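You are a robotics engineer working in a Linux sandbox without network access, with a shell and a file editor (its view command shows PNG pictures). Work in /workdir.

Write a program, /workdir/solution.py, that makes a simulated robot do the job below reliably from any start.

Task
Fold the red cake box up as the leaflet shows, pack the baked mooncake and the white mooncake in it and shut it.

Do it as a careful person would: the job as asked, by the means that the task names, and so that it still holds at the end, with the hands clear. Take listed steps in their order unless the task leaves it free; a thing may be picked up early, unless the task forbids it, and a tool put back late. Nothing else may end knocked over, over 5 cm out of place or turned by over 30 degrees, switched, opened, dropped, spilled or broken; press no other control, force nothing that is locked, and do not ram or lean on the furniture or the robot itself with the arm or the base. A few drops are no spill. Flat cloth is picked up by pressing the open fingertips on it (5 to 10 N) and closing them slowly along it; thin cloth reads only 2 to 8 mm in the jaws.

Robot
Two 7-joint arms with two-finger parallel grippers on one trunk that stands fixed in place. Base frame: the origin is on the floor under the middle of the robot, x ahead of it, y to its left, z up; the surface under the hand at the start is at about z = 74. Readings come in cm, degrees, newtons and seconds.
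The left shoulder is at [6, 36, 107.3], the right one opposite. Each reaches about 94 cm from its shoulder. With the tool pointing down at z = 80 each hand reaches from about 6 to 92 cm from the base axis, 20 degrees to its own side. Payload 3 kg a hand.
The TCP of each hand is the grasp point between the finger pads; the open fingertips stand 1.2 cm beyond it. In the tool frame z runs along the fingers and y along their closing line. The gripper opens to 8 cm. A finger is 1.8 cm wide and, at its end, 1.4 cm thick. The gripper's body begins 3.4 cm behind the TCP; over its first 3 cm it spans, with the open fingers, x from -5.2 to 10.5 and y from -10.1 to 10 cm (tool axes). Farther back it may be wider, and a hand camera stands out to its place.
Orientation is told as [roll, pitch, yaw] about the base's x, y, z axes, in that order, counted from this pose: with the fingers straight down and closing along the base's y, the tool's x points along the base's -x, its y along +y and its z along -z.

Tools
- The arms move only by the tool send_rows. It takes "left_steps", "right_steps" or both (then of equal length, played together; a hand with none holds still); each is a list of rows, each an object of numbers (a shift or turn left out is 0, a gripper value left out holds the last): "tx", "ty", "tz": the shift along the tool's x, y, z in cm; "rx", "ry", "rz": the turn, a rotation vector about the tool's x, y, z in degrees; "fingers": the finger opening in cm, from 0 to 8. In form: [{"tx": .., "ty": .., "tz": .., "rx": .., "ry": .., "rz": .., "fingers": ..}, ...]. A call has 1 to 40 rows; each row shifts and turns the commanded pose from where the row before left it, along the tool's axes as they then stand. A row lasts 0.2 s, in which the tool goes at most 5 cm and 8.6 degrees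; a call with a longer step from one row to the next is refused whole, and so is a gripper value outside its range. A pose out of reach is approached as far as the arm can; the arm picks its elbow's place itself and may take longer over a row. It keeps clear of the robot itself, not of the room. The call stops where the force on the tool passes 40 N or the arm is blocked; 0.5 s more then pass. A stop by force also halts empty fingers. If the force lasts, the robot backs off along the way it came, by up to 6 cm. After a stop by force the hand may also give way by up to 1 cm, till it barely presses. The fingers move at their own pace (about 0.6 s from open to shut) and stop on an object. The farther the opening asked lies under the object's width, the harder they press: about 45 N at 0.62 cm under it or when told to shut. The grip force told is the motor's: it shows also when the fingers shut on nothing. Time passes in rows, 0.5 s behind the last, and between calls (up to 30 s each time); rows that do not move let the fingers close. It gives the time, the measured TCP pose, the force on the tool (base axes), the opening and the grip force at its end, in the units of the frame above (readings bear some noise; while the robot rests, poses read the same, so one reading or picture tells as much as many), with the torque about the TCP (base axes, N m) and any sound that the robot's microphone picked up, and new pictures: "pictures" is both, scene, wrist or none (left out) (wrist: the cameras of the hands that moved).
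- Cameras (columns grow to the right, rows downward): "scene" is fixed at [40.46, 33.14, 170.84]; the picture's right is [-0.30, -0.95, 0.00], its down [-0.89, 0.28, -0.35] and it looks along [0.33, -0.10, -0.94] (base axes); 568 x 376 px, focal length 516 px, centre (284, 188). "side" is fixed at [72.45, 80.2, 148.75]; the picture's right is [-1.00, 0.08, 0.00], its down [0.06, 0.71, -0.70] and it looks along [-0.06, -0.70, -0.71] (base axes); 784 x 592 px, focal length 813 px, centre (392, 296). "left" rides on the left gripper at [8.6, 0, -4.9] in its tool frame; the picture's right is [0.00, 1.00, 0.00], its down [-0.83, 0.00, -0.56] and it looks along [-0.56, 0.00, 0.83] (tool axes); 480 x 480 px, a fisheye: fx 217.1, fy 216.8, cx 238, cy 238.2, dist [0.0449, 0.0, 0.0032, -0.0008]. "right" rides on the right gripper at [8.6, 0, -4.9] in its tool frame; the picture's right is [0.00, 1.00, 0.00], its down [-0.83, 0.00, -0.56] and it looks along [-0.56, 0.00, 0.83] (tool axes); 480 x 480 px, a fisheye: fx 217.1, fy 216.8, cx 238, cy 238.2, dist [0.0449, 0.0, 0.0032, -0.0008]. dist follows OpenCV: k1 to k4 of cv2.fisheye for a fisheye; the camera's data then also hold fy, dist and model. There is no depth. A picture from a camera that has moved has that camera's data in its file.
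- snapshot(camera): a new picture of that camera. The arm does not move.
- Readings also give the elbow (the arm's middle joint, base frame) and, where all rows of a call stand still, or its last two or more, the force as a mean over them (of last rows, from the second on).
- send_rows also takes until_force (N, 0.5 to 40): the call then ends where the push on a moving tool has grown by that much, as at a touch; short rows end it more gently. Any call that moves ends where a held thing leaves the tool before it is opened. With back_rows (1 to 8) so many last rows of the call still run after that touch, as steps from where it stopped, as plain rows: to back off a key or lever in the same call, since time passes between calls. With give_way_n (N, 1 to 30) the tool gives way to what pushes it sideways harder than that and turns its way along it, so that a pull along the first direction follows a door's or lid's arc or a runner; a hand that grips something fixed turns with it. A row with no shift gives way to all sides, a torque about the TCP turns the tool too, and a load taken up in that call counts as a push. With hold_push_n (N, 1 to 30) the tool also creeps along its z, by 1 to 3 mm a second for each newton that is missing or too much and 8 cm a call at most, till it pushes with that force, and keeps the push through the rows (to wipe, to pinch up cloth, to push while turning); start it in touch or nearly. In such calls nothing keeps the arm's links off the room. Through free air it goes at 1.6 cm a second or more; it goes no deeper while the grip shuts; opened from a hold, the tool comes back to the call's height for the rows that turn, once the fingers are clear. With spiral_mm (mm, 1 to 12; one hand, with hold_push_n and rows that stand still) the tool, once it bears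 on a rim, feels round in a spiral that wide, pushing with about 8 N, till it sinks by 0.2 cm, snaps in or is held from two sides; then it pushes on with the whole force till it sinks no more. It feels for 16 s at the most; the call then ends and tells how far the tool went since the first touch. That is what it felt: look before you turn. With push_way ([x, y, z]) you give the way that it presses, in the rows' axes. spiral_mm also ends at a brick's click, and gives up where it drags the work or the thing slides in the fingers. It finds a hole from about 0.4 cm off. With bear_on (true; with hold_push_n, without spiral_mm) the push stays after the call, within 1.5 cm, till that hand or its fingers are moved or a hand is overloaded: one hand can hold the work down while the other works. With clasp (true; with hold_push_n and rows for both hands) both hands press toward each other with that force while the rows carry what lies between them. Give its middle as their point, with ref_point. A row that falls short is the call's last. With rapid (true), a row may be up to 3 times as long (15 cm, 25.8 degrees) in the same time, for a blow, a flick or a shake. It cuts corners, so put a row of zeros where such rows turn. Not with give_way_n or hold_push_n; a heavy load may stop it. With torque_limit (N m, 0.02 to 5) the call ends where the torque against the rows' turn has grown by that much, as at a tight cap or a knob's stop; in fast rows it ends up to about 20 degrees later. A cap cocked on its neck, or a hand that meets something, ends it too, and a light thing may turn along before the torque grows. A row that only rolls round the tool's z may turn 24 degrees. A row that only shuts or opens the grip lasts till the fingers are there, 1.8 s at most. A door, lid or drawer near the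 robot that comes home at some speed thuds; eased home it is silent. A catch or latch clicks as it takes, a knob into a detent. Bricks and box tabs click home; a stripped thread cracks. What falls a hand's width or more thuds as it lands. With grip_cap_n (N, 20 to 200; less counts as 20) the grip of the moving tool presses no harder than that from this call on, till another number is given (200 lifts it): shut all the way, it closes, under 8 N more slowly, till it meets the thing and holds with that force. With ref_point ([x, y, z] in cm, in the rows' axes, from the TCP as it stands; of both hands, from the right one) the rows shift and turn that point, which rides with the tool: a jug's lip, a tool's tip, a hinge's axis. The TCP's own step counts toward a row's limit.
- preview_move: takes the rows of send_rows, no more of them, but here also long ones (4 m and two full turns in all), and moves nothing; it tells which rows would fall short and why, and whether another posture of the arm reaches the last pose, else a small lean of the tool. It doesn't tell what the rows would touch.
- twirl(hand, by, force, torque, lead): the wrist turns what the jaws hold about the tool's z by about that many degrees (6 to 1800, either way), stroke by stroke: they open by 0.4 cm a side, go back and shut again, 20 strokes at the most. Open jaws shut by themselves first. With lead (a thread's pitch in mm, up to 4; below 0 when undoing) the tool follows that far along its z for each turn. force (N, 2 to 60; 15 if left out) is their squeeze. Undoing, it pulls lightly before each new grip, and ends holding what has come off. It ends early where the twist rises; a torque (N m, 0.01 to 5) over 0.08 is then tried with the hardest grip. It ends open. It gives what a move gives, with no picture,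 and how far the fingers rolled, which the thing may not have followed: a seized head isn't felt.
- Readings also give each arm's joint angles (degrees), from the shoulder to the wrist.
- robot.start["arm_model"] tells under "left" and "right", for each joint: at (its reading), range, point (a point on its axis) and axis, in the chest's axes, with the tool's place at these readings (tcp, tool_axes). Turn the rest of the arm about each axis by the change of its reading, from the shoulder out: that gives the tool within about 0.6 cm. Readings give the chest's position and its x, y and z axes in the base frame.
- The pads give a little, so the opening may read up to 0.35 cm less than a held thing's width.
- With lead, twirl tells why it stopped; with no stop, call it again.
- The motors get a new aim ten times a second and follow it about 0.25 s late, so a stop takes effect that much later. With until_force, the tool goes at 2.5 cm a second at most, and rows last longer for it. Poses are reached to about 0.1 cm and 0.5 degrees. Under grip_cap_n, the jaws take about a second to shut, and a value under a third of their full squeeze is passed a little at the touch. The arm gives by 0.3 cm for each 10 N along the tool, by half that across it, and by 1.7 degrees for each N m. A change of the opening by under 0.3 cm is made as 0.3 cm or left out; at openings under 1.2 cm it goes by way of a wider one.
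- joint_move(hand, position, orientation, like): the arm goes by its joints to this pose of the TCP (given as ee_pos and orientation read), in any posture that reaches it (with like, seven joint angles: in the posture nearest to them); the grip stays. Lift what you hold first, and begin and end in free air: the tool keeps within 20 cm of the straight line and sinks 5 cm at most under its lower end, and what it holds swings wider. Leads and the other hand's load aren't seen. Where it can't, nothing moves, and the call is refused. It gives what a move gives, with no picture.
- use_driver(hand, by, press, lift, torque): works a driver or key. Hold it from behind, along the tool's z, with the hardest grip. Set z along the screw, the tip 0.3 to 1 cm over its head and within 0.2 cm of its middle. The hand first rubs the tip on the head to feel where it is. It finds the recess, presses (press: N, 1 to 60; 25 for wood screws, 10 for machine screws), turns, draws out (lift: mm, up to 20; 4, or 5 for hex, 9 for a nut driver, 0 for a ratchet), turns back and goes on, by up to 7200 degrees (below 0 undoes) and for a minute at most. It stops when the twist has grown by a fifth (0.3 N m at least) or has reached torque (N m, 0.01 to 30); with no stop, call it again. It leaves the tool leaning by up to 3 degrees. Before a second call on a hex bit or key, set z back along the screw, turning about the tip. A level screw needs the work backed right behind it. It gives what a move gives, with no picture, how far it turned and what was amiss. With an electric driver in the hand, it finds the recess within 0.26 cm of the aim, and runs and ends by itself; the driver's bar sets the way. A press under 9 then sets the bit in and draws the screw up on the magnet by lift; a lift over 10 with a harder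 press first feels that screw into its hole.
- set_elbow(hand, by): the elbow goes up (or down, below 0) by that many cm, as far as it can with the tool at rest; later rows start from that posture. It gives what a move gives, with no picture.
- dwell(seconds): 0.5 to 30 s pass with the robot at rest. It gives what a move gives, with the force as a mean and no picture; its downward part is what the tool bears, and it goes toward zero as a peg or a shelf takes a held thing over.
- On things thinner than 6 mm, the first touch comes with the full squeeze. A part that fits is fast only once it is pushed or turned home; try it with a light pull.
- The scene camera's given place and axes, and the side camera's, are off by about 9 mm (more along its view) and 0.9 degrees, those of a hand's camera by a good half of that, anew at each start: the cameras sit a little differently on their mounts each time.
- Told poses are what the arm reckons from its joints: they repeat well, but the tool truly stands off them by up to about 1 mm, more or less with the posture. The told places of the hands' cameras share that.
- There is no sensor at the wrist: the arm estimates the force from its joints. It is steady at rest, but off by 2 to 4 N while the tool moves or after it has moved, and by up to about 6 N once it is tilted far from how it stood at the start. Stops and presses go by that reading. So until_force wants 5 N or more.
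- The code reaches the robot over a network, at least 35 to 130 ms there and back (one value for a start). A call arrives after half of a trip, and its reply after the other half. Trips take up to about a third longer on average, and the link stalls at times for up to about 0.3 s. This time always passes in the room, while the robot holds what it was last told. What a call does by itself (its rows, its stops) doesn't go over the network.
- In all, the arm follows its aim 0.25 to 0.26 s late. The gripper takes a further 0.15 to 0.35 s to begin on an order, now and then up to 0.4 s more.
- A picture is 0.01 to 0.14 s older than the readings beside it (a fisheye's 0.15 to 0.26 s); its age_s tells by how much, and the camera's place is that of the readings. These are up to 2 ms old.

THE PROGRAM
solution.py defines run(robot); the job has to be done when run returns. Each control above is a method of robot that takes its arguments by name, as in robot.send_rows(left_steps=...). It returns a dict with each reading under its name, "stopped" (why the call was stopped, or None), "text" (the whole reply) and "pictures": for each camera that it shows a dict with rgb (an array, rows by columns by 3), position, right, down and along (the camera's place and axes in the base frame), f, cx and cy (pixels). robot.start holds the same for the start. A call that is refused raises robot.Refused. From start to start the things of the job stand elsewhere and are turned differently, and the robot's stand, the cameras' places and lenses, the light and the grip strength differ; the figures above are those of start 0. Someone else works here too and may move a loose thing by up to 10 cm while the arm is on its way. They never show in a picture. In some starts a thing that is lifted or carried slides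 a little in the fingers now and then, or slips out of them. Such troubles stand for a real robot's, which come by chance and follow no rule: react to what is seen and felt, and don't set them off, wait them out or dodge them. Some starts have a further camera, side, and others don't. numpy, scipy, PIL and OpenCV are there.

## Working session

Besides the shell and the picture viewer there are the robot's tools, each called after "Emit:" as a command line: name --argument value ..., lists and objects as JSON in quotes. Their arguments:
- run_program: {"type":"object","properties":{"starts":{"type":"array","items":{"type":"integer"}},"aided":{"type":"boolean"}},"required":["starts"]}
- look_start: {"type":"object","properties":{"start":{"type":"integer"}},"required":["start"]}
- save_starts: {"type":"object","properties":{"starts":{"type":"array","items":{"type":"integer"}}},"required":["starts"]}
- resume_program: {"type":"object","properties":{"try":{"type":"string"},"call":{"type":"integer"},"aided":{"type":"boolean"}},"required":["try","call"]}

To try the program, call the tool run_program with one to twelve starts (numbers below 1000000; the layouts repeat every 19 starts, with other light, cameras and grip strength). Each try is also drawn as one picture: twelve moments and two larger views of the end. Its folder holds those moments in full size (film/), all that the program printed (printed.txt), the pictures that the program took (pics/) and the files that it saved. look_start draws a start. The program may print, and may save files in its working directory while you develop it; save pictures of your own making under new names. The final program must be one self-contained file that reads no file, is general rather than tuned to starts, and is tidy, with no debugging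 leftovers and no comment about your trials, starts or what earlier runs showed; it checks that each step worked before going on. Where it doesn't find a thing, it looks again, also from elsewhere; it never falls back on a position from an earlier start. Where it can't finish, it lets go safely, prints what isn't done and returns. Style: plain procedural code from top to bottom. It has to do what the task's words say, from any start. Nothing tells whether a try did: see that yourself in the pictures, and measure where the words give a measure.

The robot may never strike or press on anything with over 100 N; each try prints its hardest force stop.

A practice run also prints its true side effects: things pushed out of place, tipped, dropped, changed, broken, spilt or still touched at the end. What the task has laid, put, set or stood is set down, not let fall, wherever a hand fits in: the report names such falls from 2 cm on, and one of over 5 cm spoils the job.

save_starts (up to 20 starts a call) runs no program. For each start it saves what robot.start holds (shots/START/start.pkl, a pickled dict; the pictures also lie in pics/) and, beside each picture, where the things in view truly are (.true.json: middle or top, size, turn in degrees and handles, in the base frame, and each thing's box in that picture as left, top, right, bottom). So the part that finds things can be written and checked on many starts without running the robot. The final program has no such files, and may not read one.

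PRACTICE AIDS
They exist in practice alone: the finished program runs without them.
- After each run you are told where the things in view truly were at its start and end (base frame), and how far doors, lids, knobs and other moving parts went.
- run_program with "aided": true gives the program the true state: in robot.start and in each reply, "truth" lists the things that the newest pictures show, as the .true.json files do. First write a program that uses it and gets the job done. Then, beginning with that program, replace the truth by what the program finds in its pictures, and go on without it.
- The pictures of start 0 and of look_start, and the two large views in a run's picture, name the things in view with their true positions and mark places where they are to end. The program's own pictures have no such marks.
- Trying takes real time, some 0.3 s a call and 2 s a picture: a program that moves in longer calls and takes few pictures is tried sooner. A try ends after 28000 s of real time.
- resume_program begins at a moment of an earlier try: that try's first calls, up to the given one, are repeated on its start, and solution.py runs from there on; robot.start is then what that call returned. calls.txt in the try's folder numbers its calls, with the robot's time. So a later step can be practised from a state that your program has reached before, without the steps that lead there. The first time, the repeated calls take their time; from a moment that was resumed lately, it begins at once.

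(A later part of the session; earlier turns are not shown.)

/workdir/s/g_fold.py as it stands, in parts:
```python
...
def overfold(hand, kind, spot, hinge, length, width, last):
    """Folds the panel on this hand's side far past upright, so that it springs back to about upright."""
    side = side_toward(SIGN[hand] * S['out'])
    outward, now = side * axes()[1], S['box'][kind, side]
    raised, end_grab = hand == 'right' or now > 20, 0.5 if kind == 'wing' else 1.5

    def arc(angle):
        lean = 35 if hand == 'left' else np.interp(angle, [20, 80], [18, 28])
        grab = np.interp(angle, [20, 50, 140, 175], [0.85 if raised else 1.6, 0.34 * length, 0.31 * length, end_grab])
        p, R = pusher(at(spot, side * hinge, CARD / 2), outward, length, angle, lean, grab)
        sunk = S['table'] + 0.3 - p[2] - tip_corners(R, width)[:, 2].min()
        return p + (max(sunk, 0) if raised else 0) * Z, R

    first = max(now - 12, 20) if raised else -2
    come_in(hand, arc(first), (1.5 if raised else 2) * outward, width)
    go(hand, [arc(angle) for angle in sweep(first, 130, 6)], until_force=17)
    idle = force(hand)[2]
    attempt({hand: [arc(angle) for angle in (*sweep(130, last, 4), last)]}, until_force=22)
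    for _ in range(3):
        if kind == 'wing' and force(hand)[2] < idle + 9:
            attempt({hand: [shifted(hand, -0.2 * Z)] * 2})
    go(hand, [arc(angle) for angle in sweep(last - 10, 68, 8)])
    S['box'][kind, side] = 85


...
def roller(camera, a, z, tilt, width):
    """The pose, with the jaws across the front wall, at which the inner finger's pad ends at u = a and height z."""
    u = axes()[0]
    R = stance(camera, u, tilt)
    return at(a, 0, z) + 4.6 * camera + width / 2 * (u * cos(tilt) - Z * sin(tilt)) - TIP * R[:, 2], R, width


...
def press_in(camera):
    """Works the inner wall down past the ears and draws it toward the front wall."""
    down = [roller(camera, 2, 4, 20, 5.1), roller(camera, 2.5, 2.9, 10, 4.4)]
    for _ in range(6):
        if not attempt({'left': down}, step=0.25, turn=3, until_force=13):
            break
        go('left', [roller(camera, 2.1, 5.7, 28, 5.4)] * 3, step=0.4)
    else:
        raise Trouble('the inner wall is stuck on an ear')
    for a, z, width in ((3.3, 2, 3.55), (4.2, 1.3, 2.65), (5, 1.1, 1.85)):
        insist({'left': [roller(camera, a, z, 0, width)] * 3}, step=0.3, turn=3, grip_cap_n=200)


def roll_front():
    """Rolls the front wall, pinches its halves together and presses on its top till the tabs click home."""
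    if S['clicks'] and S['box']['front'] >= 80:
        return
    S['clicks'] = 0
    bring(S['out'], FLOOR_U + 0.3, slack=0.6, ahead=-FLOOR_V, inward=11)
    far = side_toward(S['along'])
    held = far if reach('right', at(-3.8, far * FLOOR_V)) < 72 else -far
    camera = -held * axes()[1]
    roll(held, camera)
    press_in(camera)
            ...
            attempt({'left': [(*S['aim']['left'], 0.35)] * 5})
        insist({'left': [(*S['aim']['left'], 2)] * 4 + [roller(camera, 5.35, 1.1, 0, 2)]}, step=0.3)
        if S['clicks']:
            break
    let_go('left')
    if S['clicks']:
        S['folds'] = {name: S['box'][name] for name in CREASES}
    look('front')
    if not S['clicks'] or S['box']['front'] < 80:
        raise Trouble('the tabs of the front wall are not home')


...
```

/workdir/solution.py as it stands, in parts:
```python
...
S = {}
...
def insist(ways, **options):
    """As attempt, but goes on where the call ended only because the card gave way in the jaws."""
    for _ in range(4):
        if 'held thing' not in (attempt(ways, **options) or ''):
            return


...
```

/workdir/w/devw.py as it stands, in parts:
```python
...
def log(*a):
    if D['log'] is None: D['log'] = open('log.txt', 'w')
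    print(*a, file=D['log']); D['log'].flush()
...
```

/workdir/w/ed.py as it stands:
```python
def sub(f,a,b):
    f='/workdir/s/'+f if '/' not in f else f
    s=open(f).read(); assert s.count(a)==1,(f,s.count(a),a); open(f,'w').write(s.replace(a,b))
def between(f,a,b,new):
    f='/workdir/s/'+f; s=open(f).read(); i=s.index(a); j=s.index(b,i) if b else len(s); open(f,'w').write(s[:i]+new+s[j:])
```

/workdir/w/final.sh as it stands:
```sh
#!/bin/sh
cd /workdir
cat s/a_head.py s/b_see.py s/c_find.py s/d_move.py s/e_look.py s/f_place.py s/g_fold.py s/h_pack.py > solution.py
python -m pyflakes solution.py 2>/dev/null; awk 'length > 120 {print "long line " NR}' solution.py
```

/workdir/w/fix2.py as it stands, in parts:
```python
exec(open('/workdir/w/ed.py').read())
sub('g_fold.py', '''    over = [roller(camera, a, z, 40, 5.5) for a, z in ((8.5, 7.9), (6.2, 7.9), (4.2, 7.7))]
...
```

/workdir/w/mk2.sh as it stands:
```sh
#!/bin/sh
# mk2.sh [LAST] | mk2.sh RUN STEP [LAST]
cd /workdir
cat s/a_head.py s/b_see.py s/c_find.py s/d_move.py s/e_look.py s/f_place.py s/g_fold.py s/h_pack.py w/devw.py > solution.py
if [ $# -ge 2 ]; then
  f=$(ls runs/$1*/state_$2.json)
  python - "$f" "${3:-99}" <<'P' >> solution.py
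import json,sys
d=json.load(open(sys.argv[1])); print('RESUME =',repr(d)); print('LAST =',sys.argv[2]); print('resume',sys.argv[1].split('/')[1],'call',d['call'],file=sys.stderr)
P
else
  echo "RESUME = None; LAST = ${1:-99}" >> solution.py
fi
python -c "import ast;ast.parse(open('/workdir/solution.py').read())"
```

Emit:
resume_program --try "062_start1017" --call 196 --aided true

```text
start 1017: the program ran to its end; ended at 606 s after 72 calls; force stops 0; side effects: none; picture: runs/067_start1017/film.png
truly, at the start (base frame, cm): red cake box middle [56.8, 13.7, 74.1], turned 107.0 degrees; baked mooncake middle [76.7, 36.6, 76.1], turned -84.0 degrees; red cake box inside top [56.6, 13.6, 74.3], turned 107.0 degrees; white mooncake middle [78.8, 45.3, 76.1], turned -84.0 degrees; red cake box left back ear middle [51.4, 0.5, 74.1], turned to 0.0 degrees (shut 90.0, open 0.0); red cake box left lid wing middle [42.6, -1.1, 74.1], turned to 0.0 degrees (shut 90.0, open 0.0); red cake box back wall middle [48.1, 11.0, 74.1], turned to -0.0 degrees (shut 90.0, open 0.0); red cake box left side middle [60.0, 3.1, 74.1], turned to 0.0 degrees (shut 90.0, open 0.0); red cake box lid middle [39.9, 8.5, 74.1], turned to -0.0 degrees (shut 90.0, open 0.0); red cake box lid flap middle [32.2, 6.1, 74.1], turned to 0.0 degrees (shut 90.0, open 0.0); cake box leaflet middle [77.0, -7.7, 87.3], turned -134.0 degrees; red cake box left front ear middle [68.9, 5.8, 74.1], turned to -0.0 degrees (shut 90.0, open 0.0); red cake box right lid wing middle [36.7, 18.0, 74.1], turned to 0.0 degrees (shut 90.0, open 0.0); red cake box right back ear middle [44.9, 21.6, 74.1], turned to 0.0 degrees (shut 90.0, open 0.0); red cake box front wall middle [65.5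, 16.3, 74.1], turned to -0.0 degrees (shut 90.0, open 0.0); red cake box right side middle [53.6, 24.3, 74.1], turned to 0.0 degrees (shut 90.0, open 0.0)
truly, at the end (base frame, cm): red cake box middle [52.3, 25.0, 74.1], turned -134.0 degrees; baked mooncake middle [76.7, 36.6, 76.1], turned -84.0 degrees; red cake box inside top [52.4, 24.9, 74.3], turned -134.0 degrees; white mooncake middle [78.8, 45.3, 76.1], turned -84.0 degrees; red cake box wall top middle [47.7, 29.5, 79.0], turned to 79.4 degrees (shut 90.0, open 0.0); red cake box right side middle [46.2, 18.8, 76.6], turned to 88.8 degrees (shut 90.0, open 0.0); red cake box inner wall middle [48.0, 29.2, 76.7], turned to 99.6 degrees (shut 90.0, open 0.0); red cake box front wall middle [47.5, 29.7, 76.6], turned to 89.5 degrees (shut 90.0, open 0.0); cake box leaflet middle [77.0, -7.7, 87.3], turned -134.0 degrees; red cake box right back ear middle [53.1, 15.7, 76.6], turned to 73.4 degrees (shut 90.0, open 0.0); red cake box right lid wing middle [58.1, 5.4, 74.4], turned to 0.0 degrees (shut 90.0, open 0.0); red cake box lid flap middle [70.6, 7.0, 74.6], turned to 0.1 degrees (shut 90.0, open 0.0); red cake box lid middle [64.9, 12.7, 74.4], turned to -1.0 degrees (shut 90.0, open 0.0); red cake box left side middle [58.4, 31.2, 76.6], turned to 88.8 degrees (shut 90.0, open 0.0); red cake box left back ear middle [61.6, 24.4, 76.6], turned to 72.9 degrees (shut 90.0, open 0.0); red cake box back wall middle [58.7, 18.7, 74.2], turned to 1.9 degrees (shut 90.0, open 0.0)
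truly, parts that move: red cake box left back ear turns from 90 (shut) to 0 (open) degrees: 0 at the start, 0 to 73.2 on the way, 72.9 at the end; red cake box left lid wing turns from 90 (shut) to 0 (open) degrees: 0 at the start, 0 to 1.4 on the way, 1.4 at the end; red cake box back wall turns from 90 (shut) to 0 (open) degrees: -0 at the start, -0 to 2.7 on the way, 1.9 at the end; red cake box left side turns from 90 (shut) to 0 (open) degrees: 0 at the start, 0 to 90.9 on the way, 88.8 at the end; red cake box lid turns from 90 (shut) to 0 (open) degrees: -0 at the start, -1.1 to -0 on the way, -1 at the end; red cake box lid flap turns from 90 (shut) to 0 (open) degrees: 0 at the start, 0 to 0.1 on the way, 0.1 at the end; red cake box left front ear turns from 90 (shut) to 0 (open) degrees: -0 at the start, -0 to 95.7 on the way, 89.6 at the end; red cake box right lid wing turns from 90 (shut) to 0 (open) degrees: 0 at the start, 0 to 0 on the way, 0 at the end
troubles None clicks 2
```

```bash
cd /workdir; cut -c1-190 runs/067_start1017/log.txt | grep -v "straighten\|travel:\|joints" | tail -22
```

```text
46 t556 let_go:575<roll<roll_front |l 5.81 -4.13 5.29 F 2 -0 1 w5.67 g9.4 |r -5.71 8.66 7.51 F -0 1 -1 w3.59 g0.0 ls=78 
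47 t558 roll:1017<roll_front<run |l 5.89 -4.18 5.30 F 1 -1 -0 w5.67 g7.0 |r -13.65 8.35 13.53 F 0 1 2 w3.59 g0.1 |box 52.6 24.5 y134 t0 fw=72 lfe=93 wt=35 
48 t561 press_in:1024<roll_front<run |l 5.46 -4.27 3.93 F -1 -0 5 w4.60 g9.3 |r -13.49 8.60 13.53 F -0 0 1 w3.59 g0.0 |box 52.6 24.5 y135 t0 fw=76 iw=94 lfe=89 ls=90 rfe=89 rs=90 wt=32 
49 t563 insist:446<press_in<roll_front |l 5.23 -4.22 3.55 F -2 0 8 w4.16 g21.0 |r -13.85 8.68 13.53 F -0 0 1 w3.59 g0.0 |box 52.4 24.8 y135 t0 fw=83 iw=120 wt=10 
50 t564 insist:446<press_in<roll_front |l 5.64 -4.21 2.56 F 1 1 1 w2.37 g1.5 |r -13.99 8.67 13.53 F -1 1 1 w3.59 g0.1 |box 52.3 24.9 y135 t2 fw=88 iw=106 wt=55 stopped in row 5 (left hand): 
51 t566 insist:446<press_in<roll_front |l 5.62 -4.24 2.44 F 1 1 1 w2.67 g0.8 |r -14.06 8.74 13.52 F -1 1 1 w3.59 g0.1 |box 52.3 25.0 y135 t1 iw=99 wt=59 
52 t567 insist:446<press_in<roll_front |l 5.99 -4.19 2.32 F 2 2 0 w1.74 g1.7 |r -14.06 8.74 13.52 F -1 0 1 w3.59 g0.1 |box 52.3 25.0 y135 t0 iw=104 ls=88 rs=88 wt=65 
53 t569 insist:446<roll_front<run |l 6.34 -4.19 2.28 F 0 1 2 w0.92 g15.7 |r -14.14 8.80 13.52 F -0 0 2 w3.59 g0.0 |box 52.3 25.1 y135 t0 fw=90 iw=110 wt=70 
54 t571 insist:446<roll_front<run |l 6.39 -4.33 1.82 F 5 5 16 w0.94 g7.3 |r -14.05 8.76 13.54 F 1 0 2 w3.59 g0.0 |box 52.3 25.0 y135 t0 iw=104 wt=77 
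55 t573 roll_front:1052<run<<module> |l 6.39 -4.33 1.82 F 3 2 12 w0.92 g24.0 |r -14.05 8.75 13.54 F 1 0 2 w3.59 g0.0  
56 t576 insist:446<roll_front<run |l 6.40 -4.34 2.26 F 1 2 2 w2.04 g0.0 |r -13.92 9.00 13.52 F -0 0 1 w3.59 g0.1 |box 52.3 25.0 y136 t0 iw=102 
57 t578 insist:446<roll_front<run |l 6.37 -4.29 2.27 F 1 1 2 w0.94 g6.8 |r -14.12 8.66 13.52 F -1 0 1 w3.59 g0.1 |box 52.2 25.0 y135 t0 iw=103 
58 t580 insist:446<roll_front<run |l 6.43 -4.26 1.82 F 4 4 16 w0.94 g6.4 |r -14.05 8.76 13.54 F -1 1 1 w3.59 g0.0 |box 52.3 25.0 y135 t0 iw=102 wt=78 
59 t582 roll_front:1052<run<<module> |l 6.41 -4.26 1.80 F 4 2 16 w0.94 g24.0 |r -14.06 8.77 13.54 F -2 1 1 w3.59 g0.1 iw=100 wt=80 
60 t585 insist:446<roll_front<run |l 6.39 -4.35 2.26 F 1 1 0 w2.04 g0.1 |r -13.91 8.98 13.52 F -1 2 2 w3.59 g0.0 |box 52.3 25.0 y136 t0 iw=99 
61 t586 insist:446<roll_front<run |l 6.31 -4.42 2.26 F 1 1 0 w0.94 g15.5 |r -13.97 8.91 13.52 F -2 2 2 w3.59 g0.1 |box 52.2 25.0 y136 t0 iw=101 
62 t589 insist:446<roll_front<run |l 6.34 -4.39 1.79 F 3 2 15 w0.94 g9.1 |r -13.90 9.00 13.54 F -2 1 2 w3.59 g0.0 |box 52.3 25.0 y136 t0  
63 t590 roll_front:1052<run<<module> |l 6.32 -4.39 1.78 F 3 3 14 w0.92 g23.9 |r -13.90 9.00 13.54 F -2 1 2 w3.59 g0.1  heard: click, click
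64 t593 insist:446<roll_front<run |l 6.38 -4.38 2.26 F -0 1 -0 w2.04 g0.0 |r -13.90 8.98 13.52 F -1 1 2 w3.59 g0.1 iw=100 
65 t595 insist:446<let_go<roll_front |l 6.41 -4.42 2.26 F -1 2 0 w3.63 g0.0 |r -13.91 8.98 13.52 F -1 1 2 w3.59 g0.1  
66 t596 let_go:575<roll_front<run |l 6.47 -4.40 6.73 F 1 -0 0 w3.63 g0.1 |r -13.90 8.96 13.51 F -0 2 2 w3.59 g0.1  
  == look cpu 1.6 err -0.16 -0.04 yaw -0.5 at 52.1 25.0 136 front=81 | true fw=90 iw=100 lbe=73 lfe=90 ls=89 rbe=73 rfe=90 rs=89 wt=79 | share 0.75
```

```bash
cd /workdir; python - <<'EOF'
import glob,re,collections
fr=[];rounds=collections.Counter()
for f in sorted(glob.glob('runs/05[3-6]_*/log.txt')+glob.glob('runs/060_*/log.txt')):
    t=open(f).read()
    if '#### STEP 4' not in t: continue
    s=t[t.index('#### STEP 3'):t.index('#### STEP 4')]
    m=re.findall(r' front=(\d+) \|',s); fr.append(int(m[-1]))
    L=[l for l in s.split('\n') if re.match(r'\d+ t\d+ roll_front:',l)]
    rounds[len(L)]+=1
print(sorted(fr)); print(sorted(rounds.items()))
# margins of the other checks
def col(step,pat):
    out=[]
    for f in sorted(glob.glob('runs/05[4-6]_*/log.txt')+glob.glob('runs/060_*/log.txt')):
        t=open(f).read()
        a='#### STEP %d'%step
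        if a not in t: continue
        s=t[t.index(a):]; s=s[:s.index('#### STEP',5)] if '#### STEP' in s[5:] else s
        ls=[l.split('| true')[0] for l in s.split('\n') if '== look' in l]
        if ls:
            v=[int(x) for x in re.findall(pat,ls[-1])]
            if v: out.append(v)
    return out
print('sides',sorted(min(v) for v in col(1,r'side.1=(-?\d+)'))[:8],'>=68')
print('ears',sorted(min(v) for v in col(2,r'ear.1=(-?\d+)'))[:8],'>=50')
print('wings',sorted(min(v) for v in col(4,r'wing.1=(-?\d+)'))[:8],'>=82')
print('flap',sorted(min(v) for v in col(5,r'flap=(-?\d+)'))[:8],'>=33')
print('back',sorted(v for v in col(6,r'(?:back|lid)=(-?\d+)'))[:8])
print('shut',sorted(sum(v) for v in col(9,r'(?:back|lid)=(-?\d+)'))[:8],'>=168')
EOF
```

```text
[81, 81, 82, 82, 82, 82, 82, 83, 84, 84, 84, 84, 84, 84, 84, 84, 85, 85, 85, 85, 85, 85, 85, 85, 85, 85, 86, 86, 87, 88, 89, 89, 89, 90, 100, 108]
[(3, 30), (4, 5), (7, 1)]
sides [75, 77, 77, 77, 77, 77, 77, 78] >=68
ears [74, 74, 75, 75, 75, 76, 76, 76] >=50
wings [94, 94, 94, 95, 95, 95, 95, 95] >=82
flap [38, 41, 41, 41, 43, 43, 44, 44] >=33
back [[4, -1], [26, 16], [26, 17], [27, 17], [27, 18], [28, 15], [29, 12], [29, 14]]
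shut [42, 174, 175, 176, 176, 176, 177, 177] >=168
```

```bash
cd /workdir; cat > w/fix3.py <<'EOF'
exec(open('/workdir/w/ed.py').read())
sub('g_fold.py', "if S['clicks'] and S['box']['front'] >= 80:", "if S['clicks'] and S['box']['front'] >= 70:")
sub('g_fold.py', "if not S['clicks'] or S['box']['front'] < 80:", "if not S['clicks'] or S['box']['front'] < 70:")
sub('g_fold.py', """    for _ in range(3):
        insist({'left': [roller(camera, 5.95, 1.1, 0, 0.75)] * 5}""", """    for _ in range(6):
        insist({'left': [roller(camera, 5.95, 1.1, 0, 0.75)] * 5}""")
EOF
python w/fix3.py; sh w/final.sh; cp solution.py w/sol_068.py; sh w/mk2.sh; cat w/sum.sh
```

```text
#!/bin/sh
# sum.sh RUN: looks, troubles and steps only
for d in /workdir/runs/$1_start*; do echo "=== $(basename $d)"; grep -E "^(####|  ==|  !!|  cake|Traceback)|stopped in|out of reach|REFUSED" $d/log.txt | sed -E 's/ \(the readings are from after the stop\)//; s/; the commanded pose is now the measured one//; s/approached as far as the arm can: //; s/\|[lr] [-0-9. ]+F[-0-9. ]+w[0-9.]+ g[-0-9.]+ //g; s/look cpu [0-9.]+ //' | cut -c1-${2:-210}; done
```

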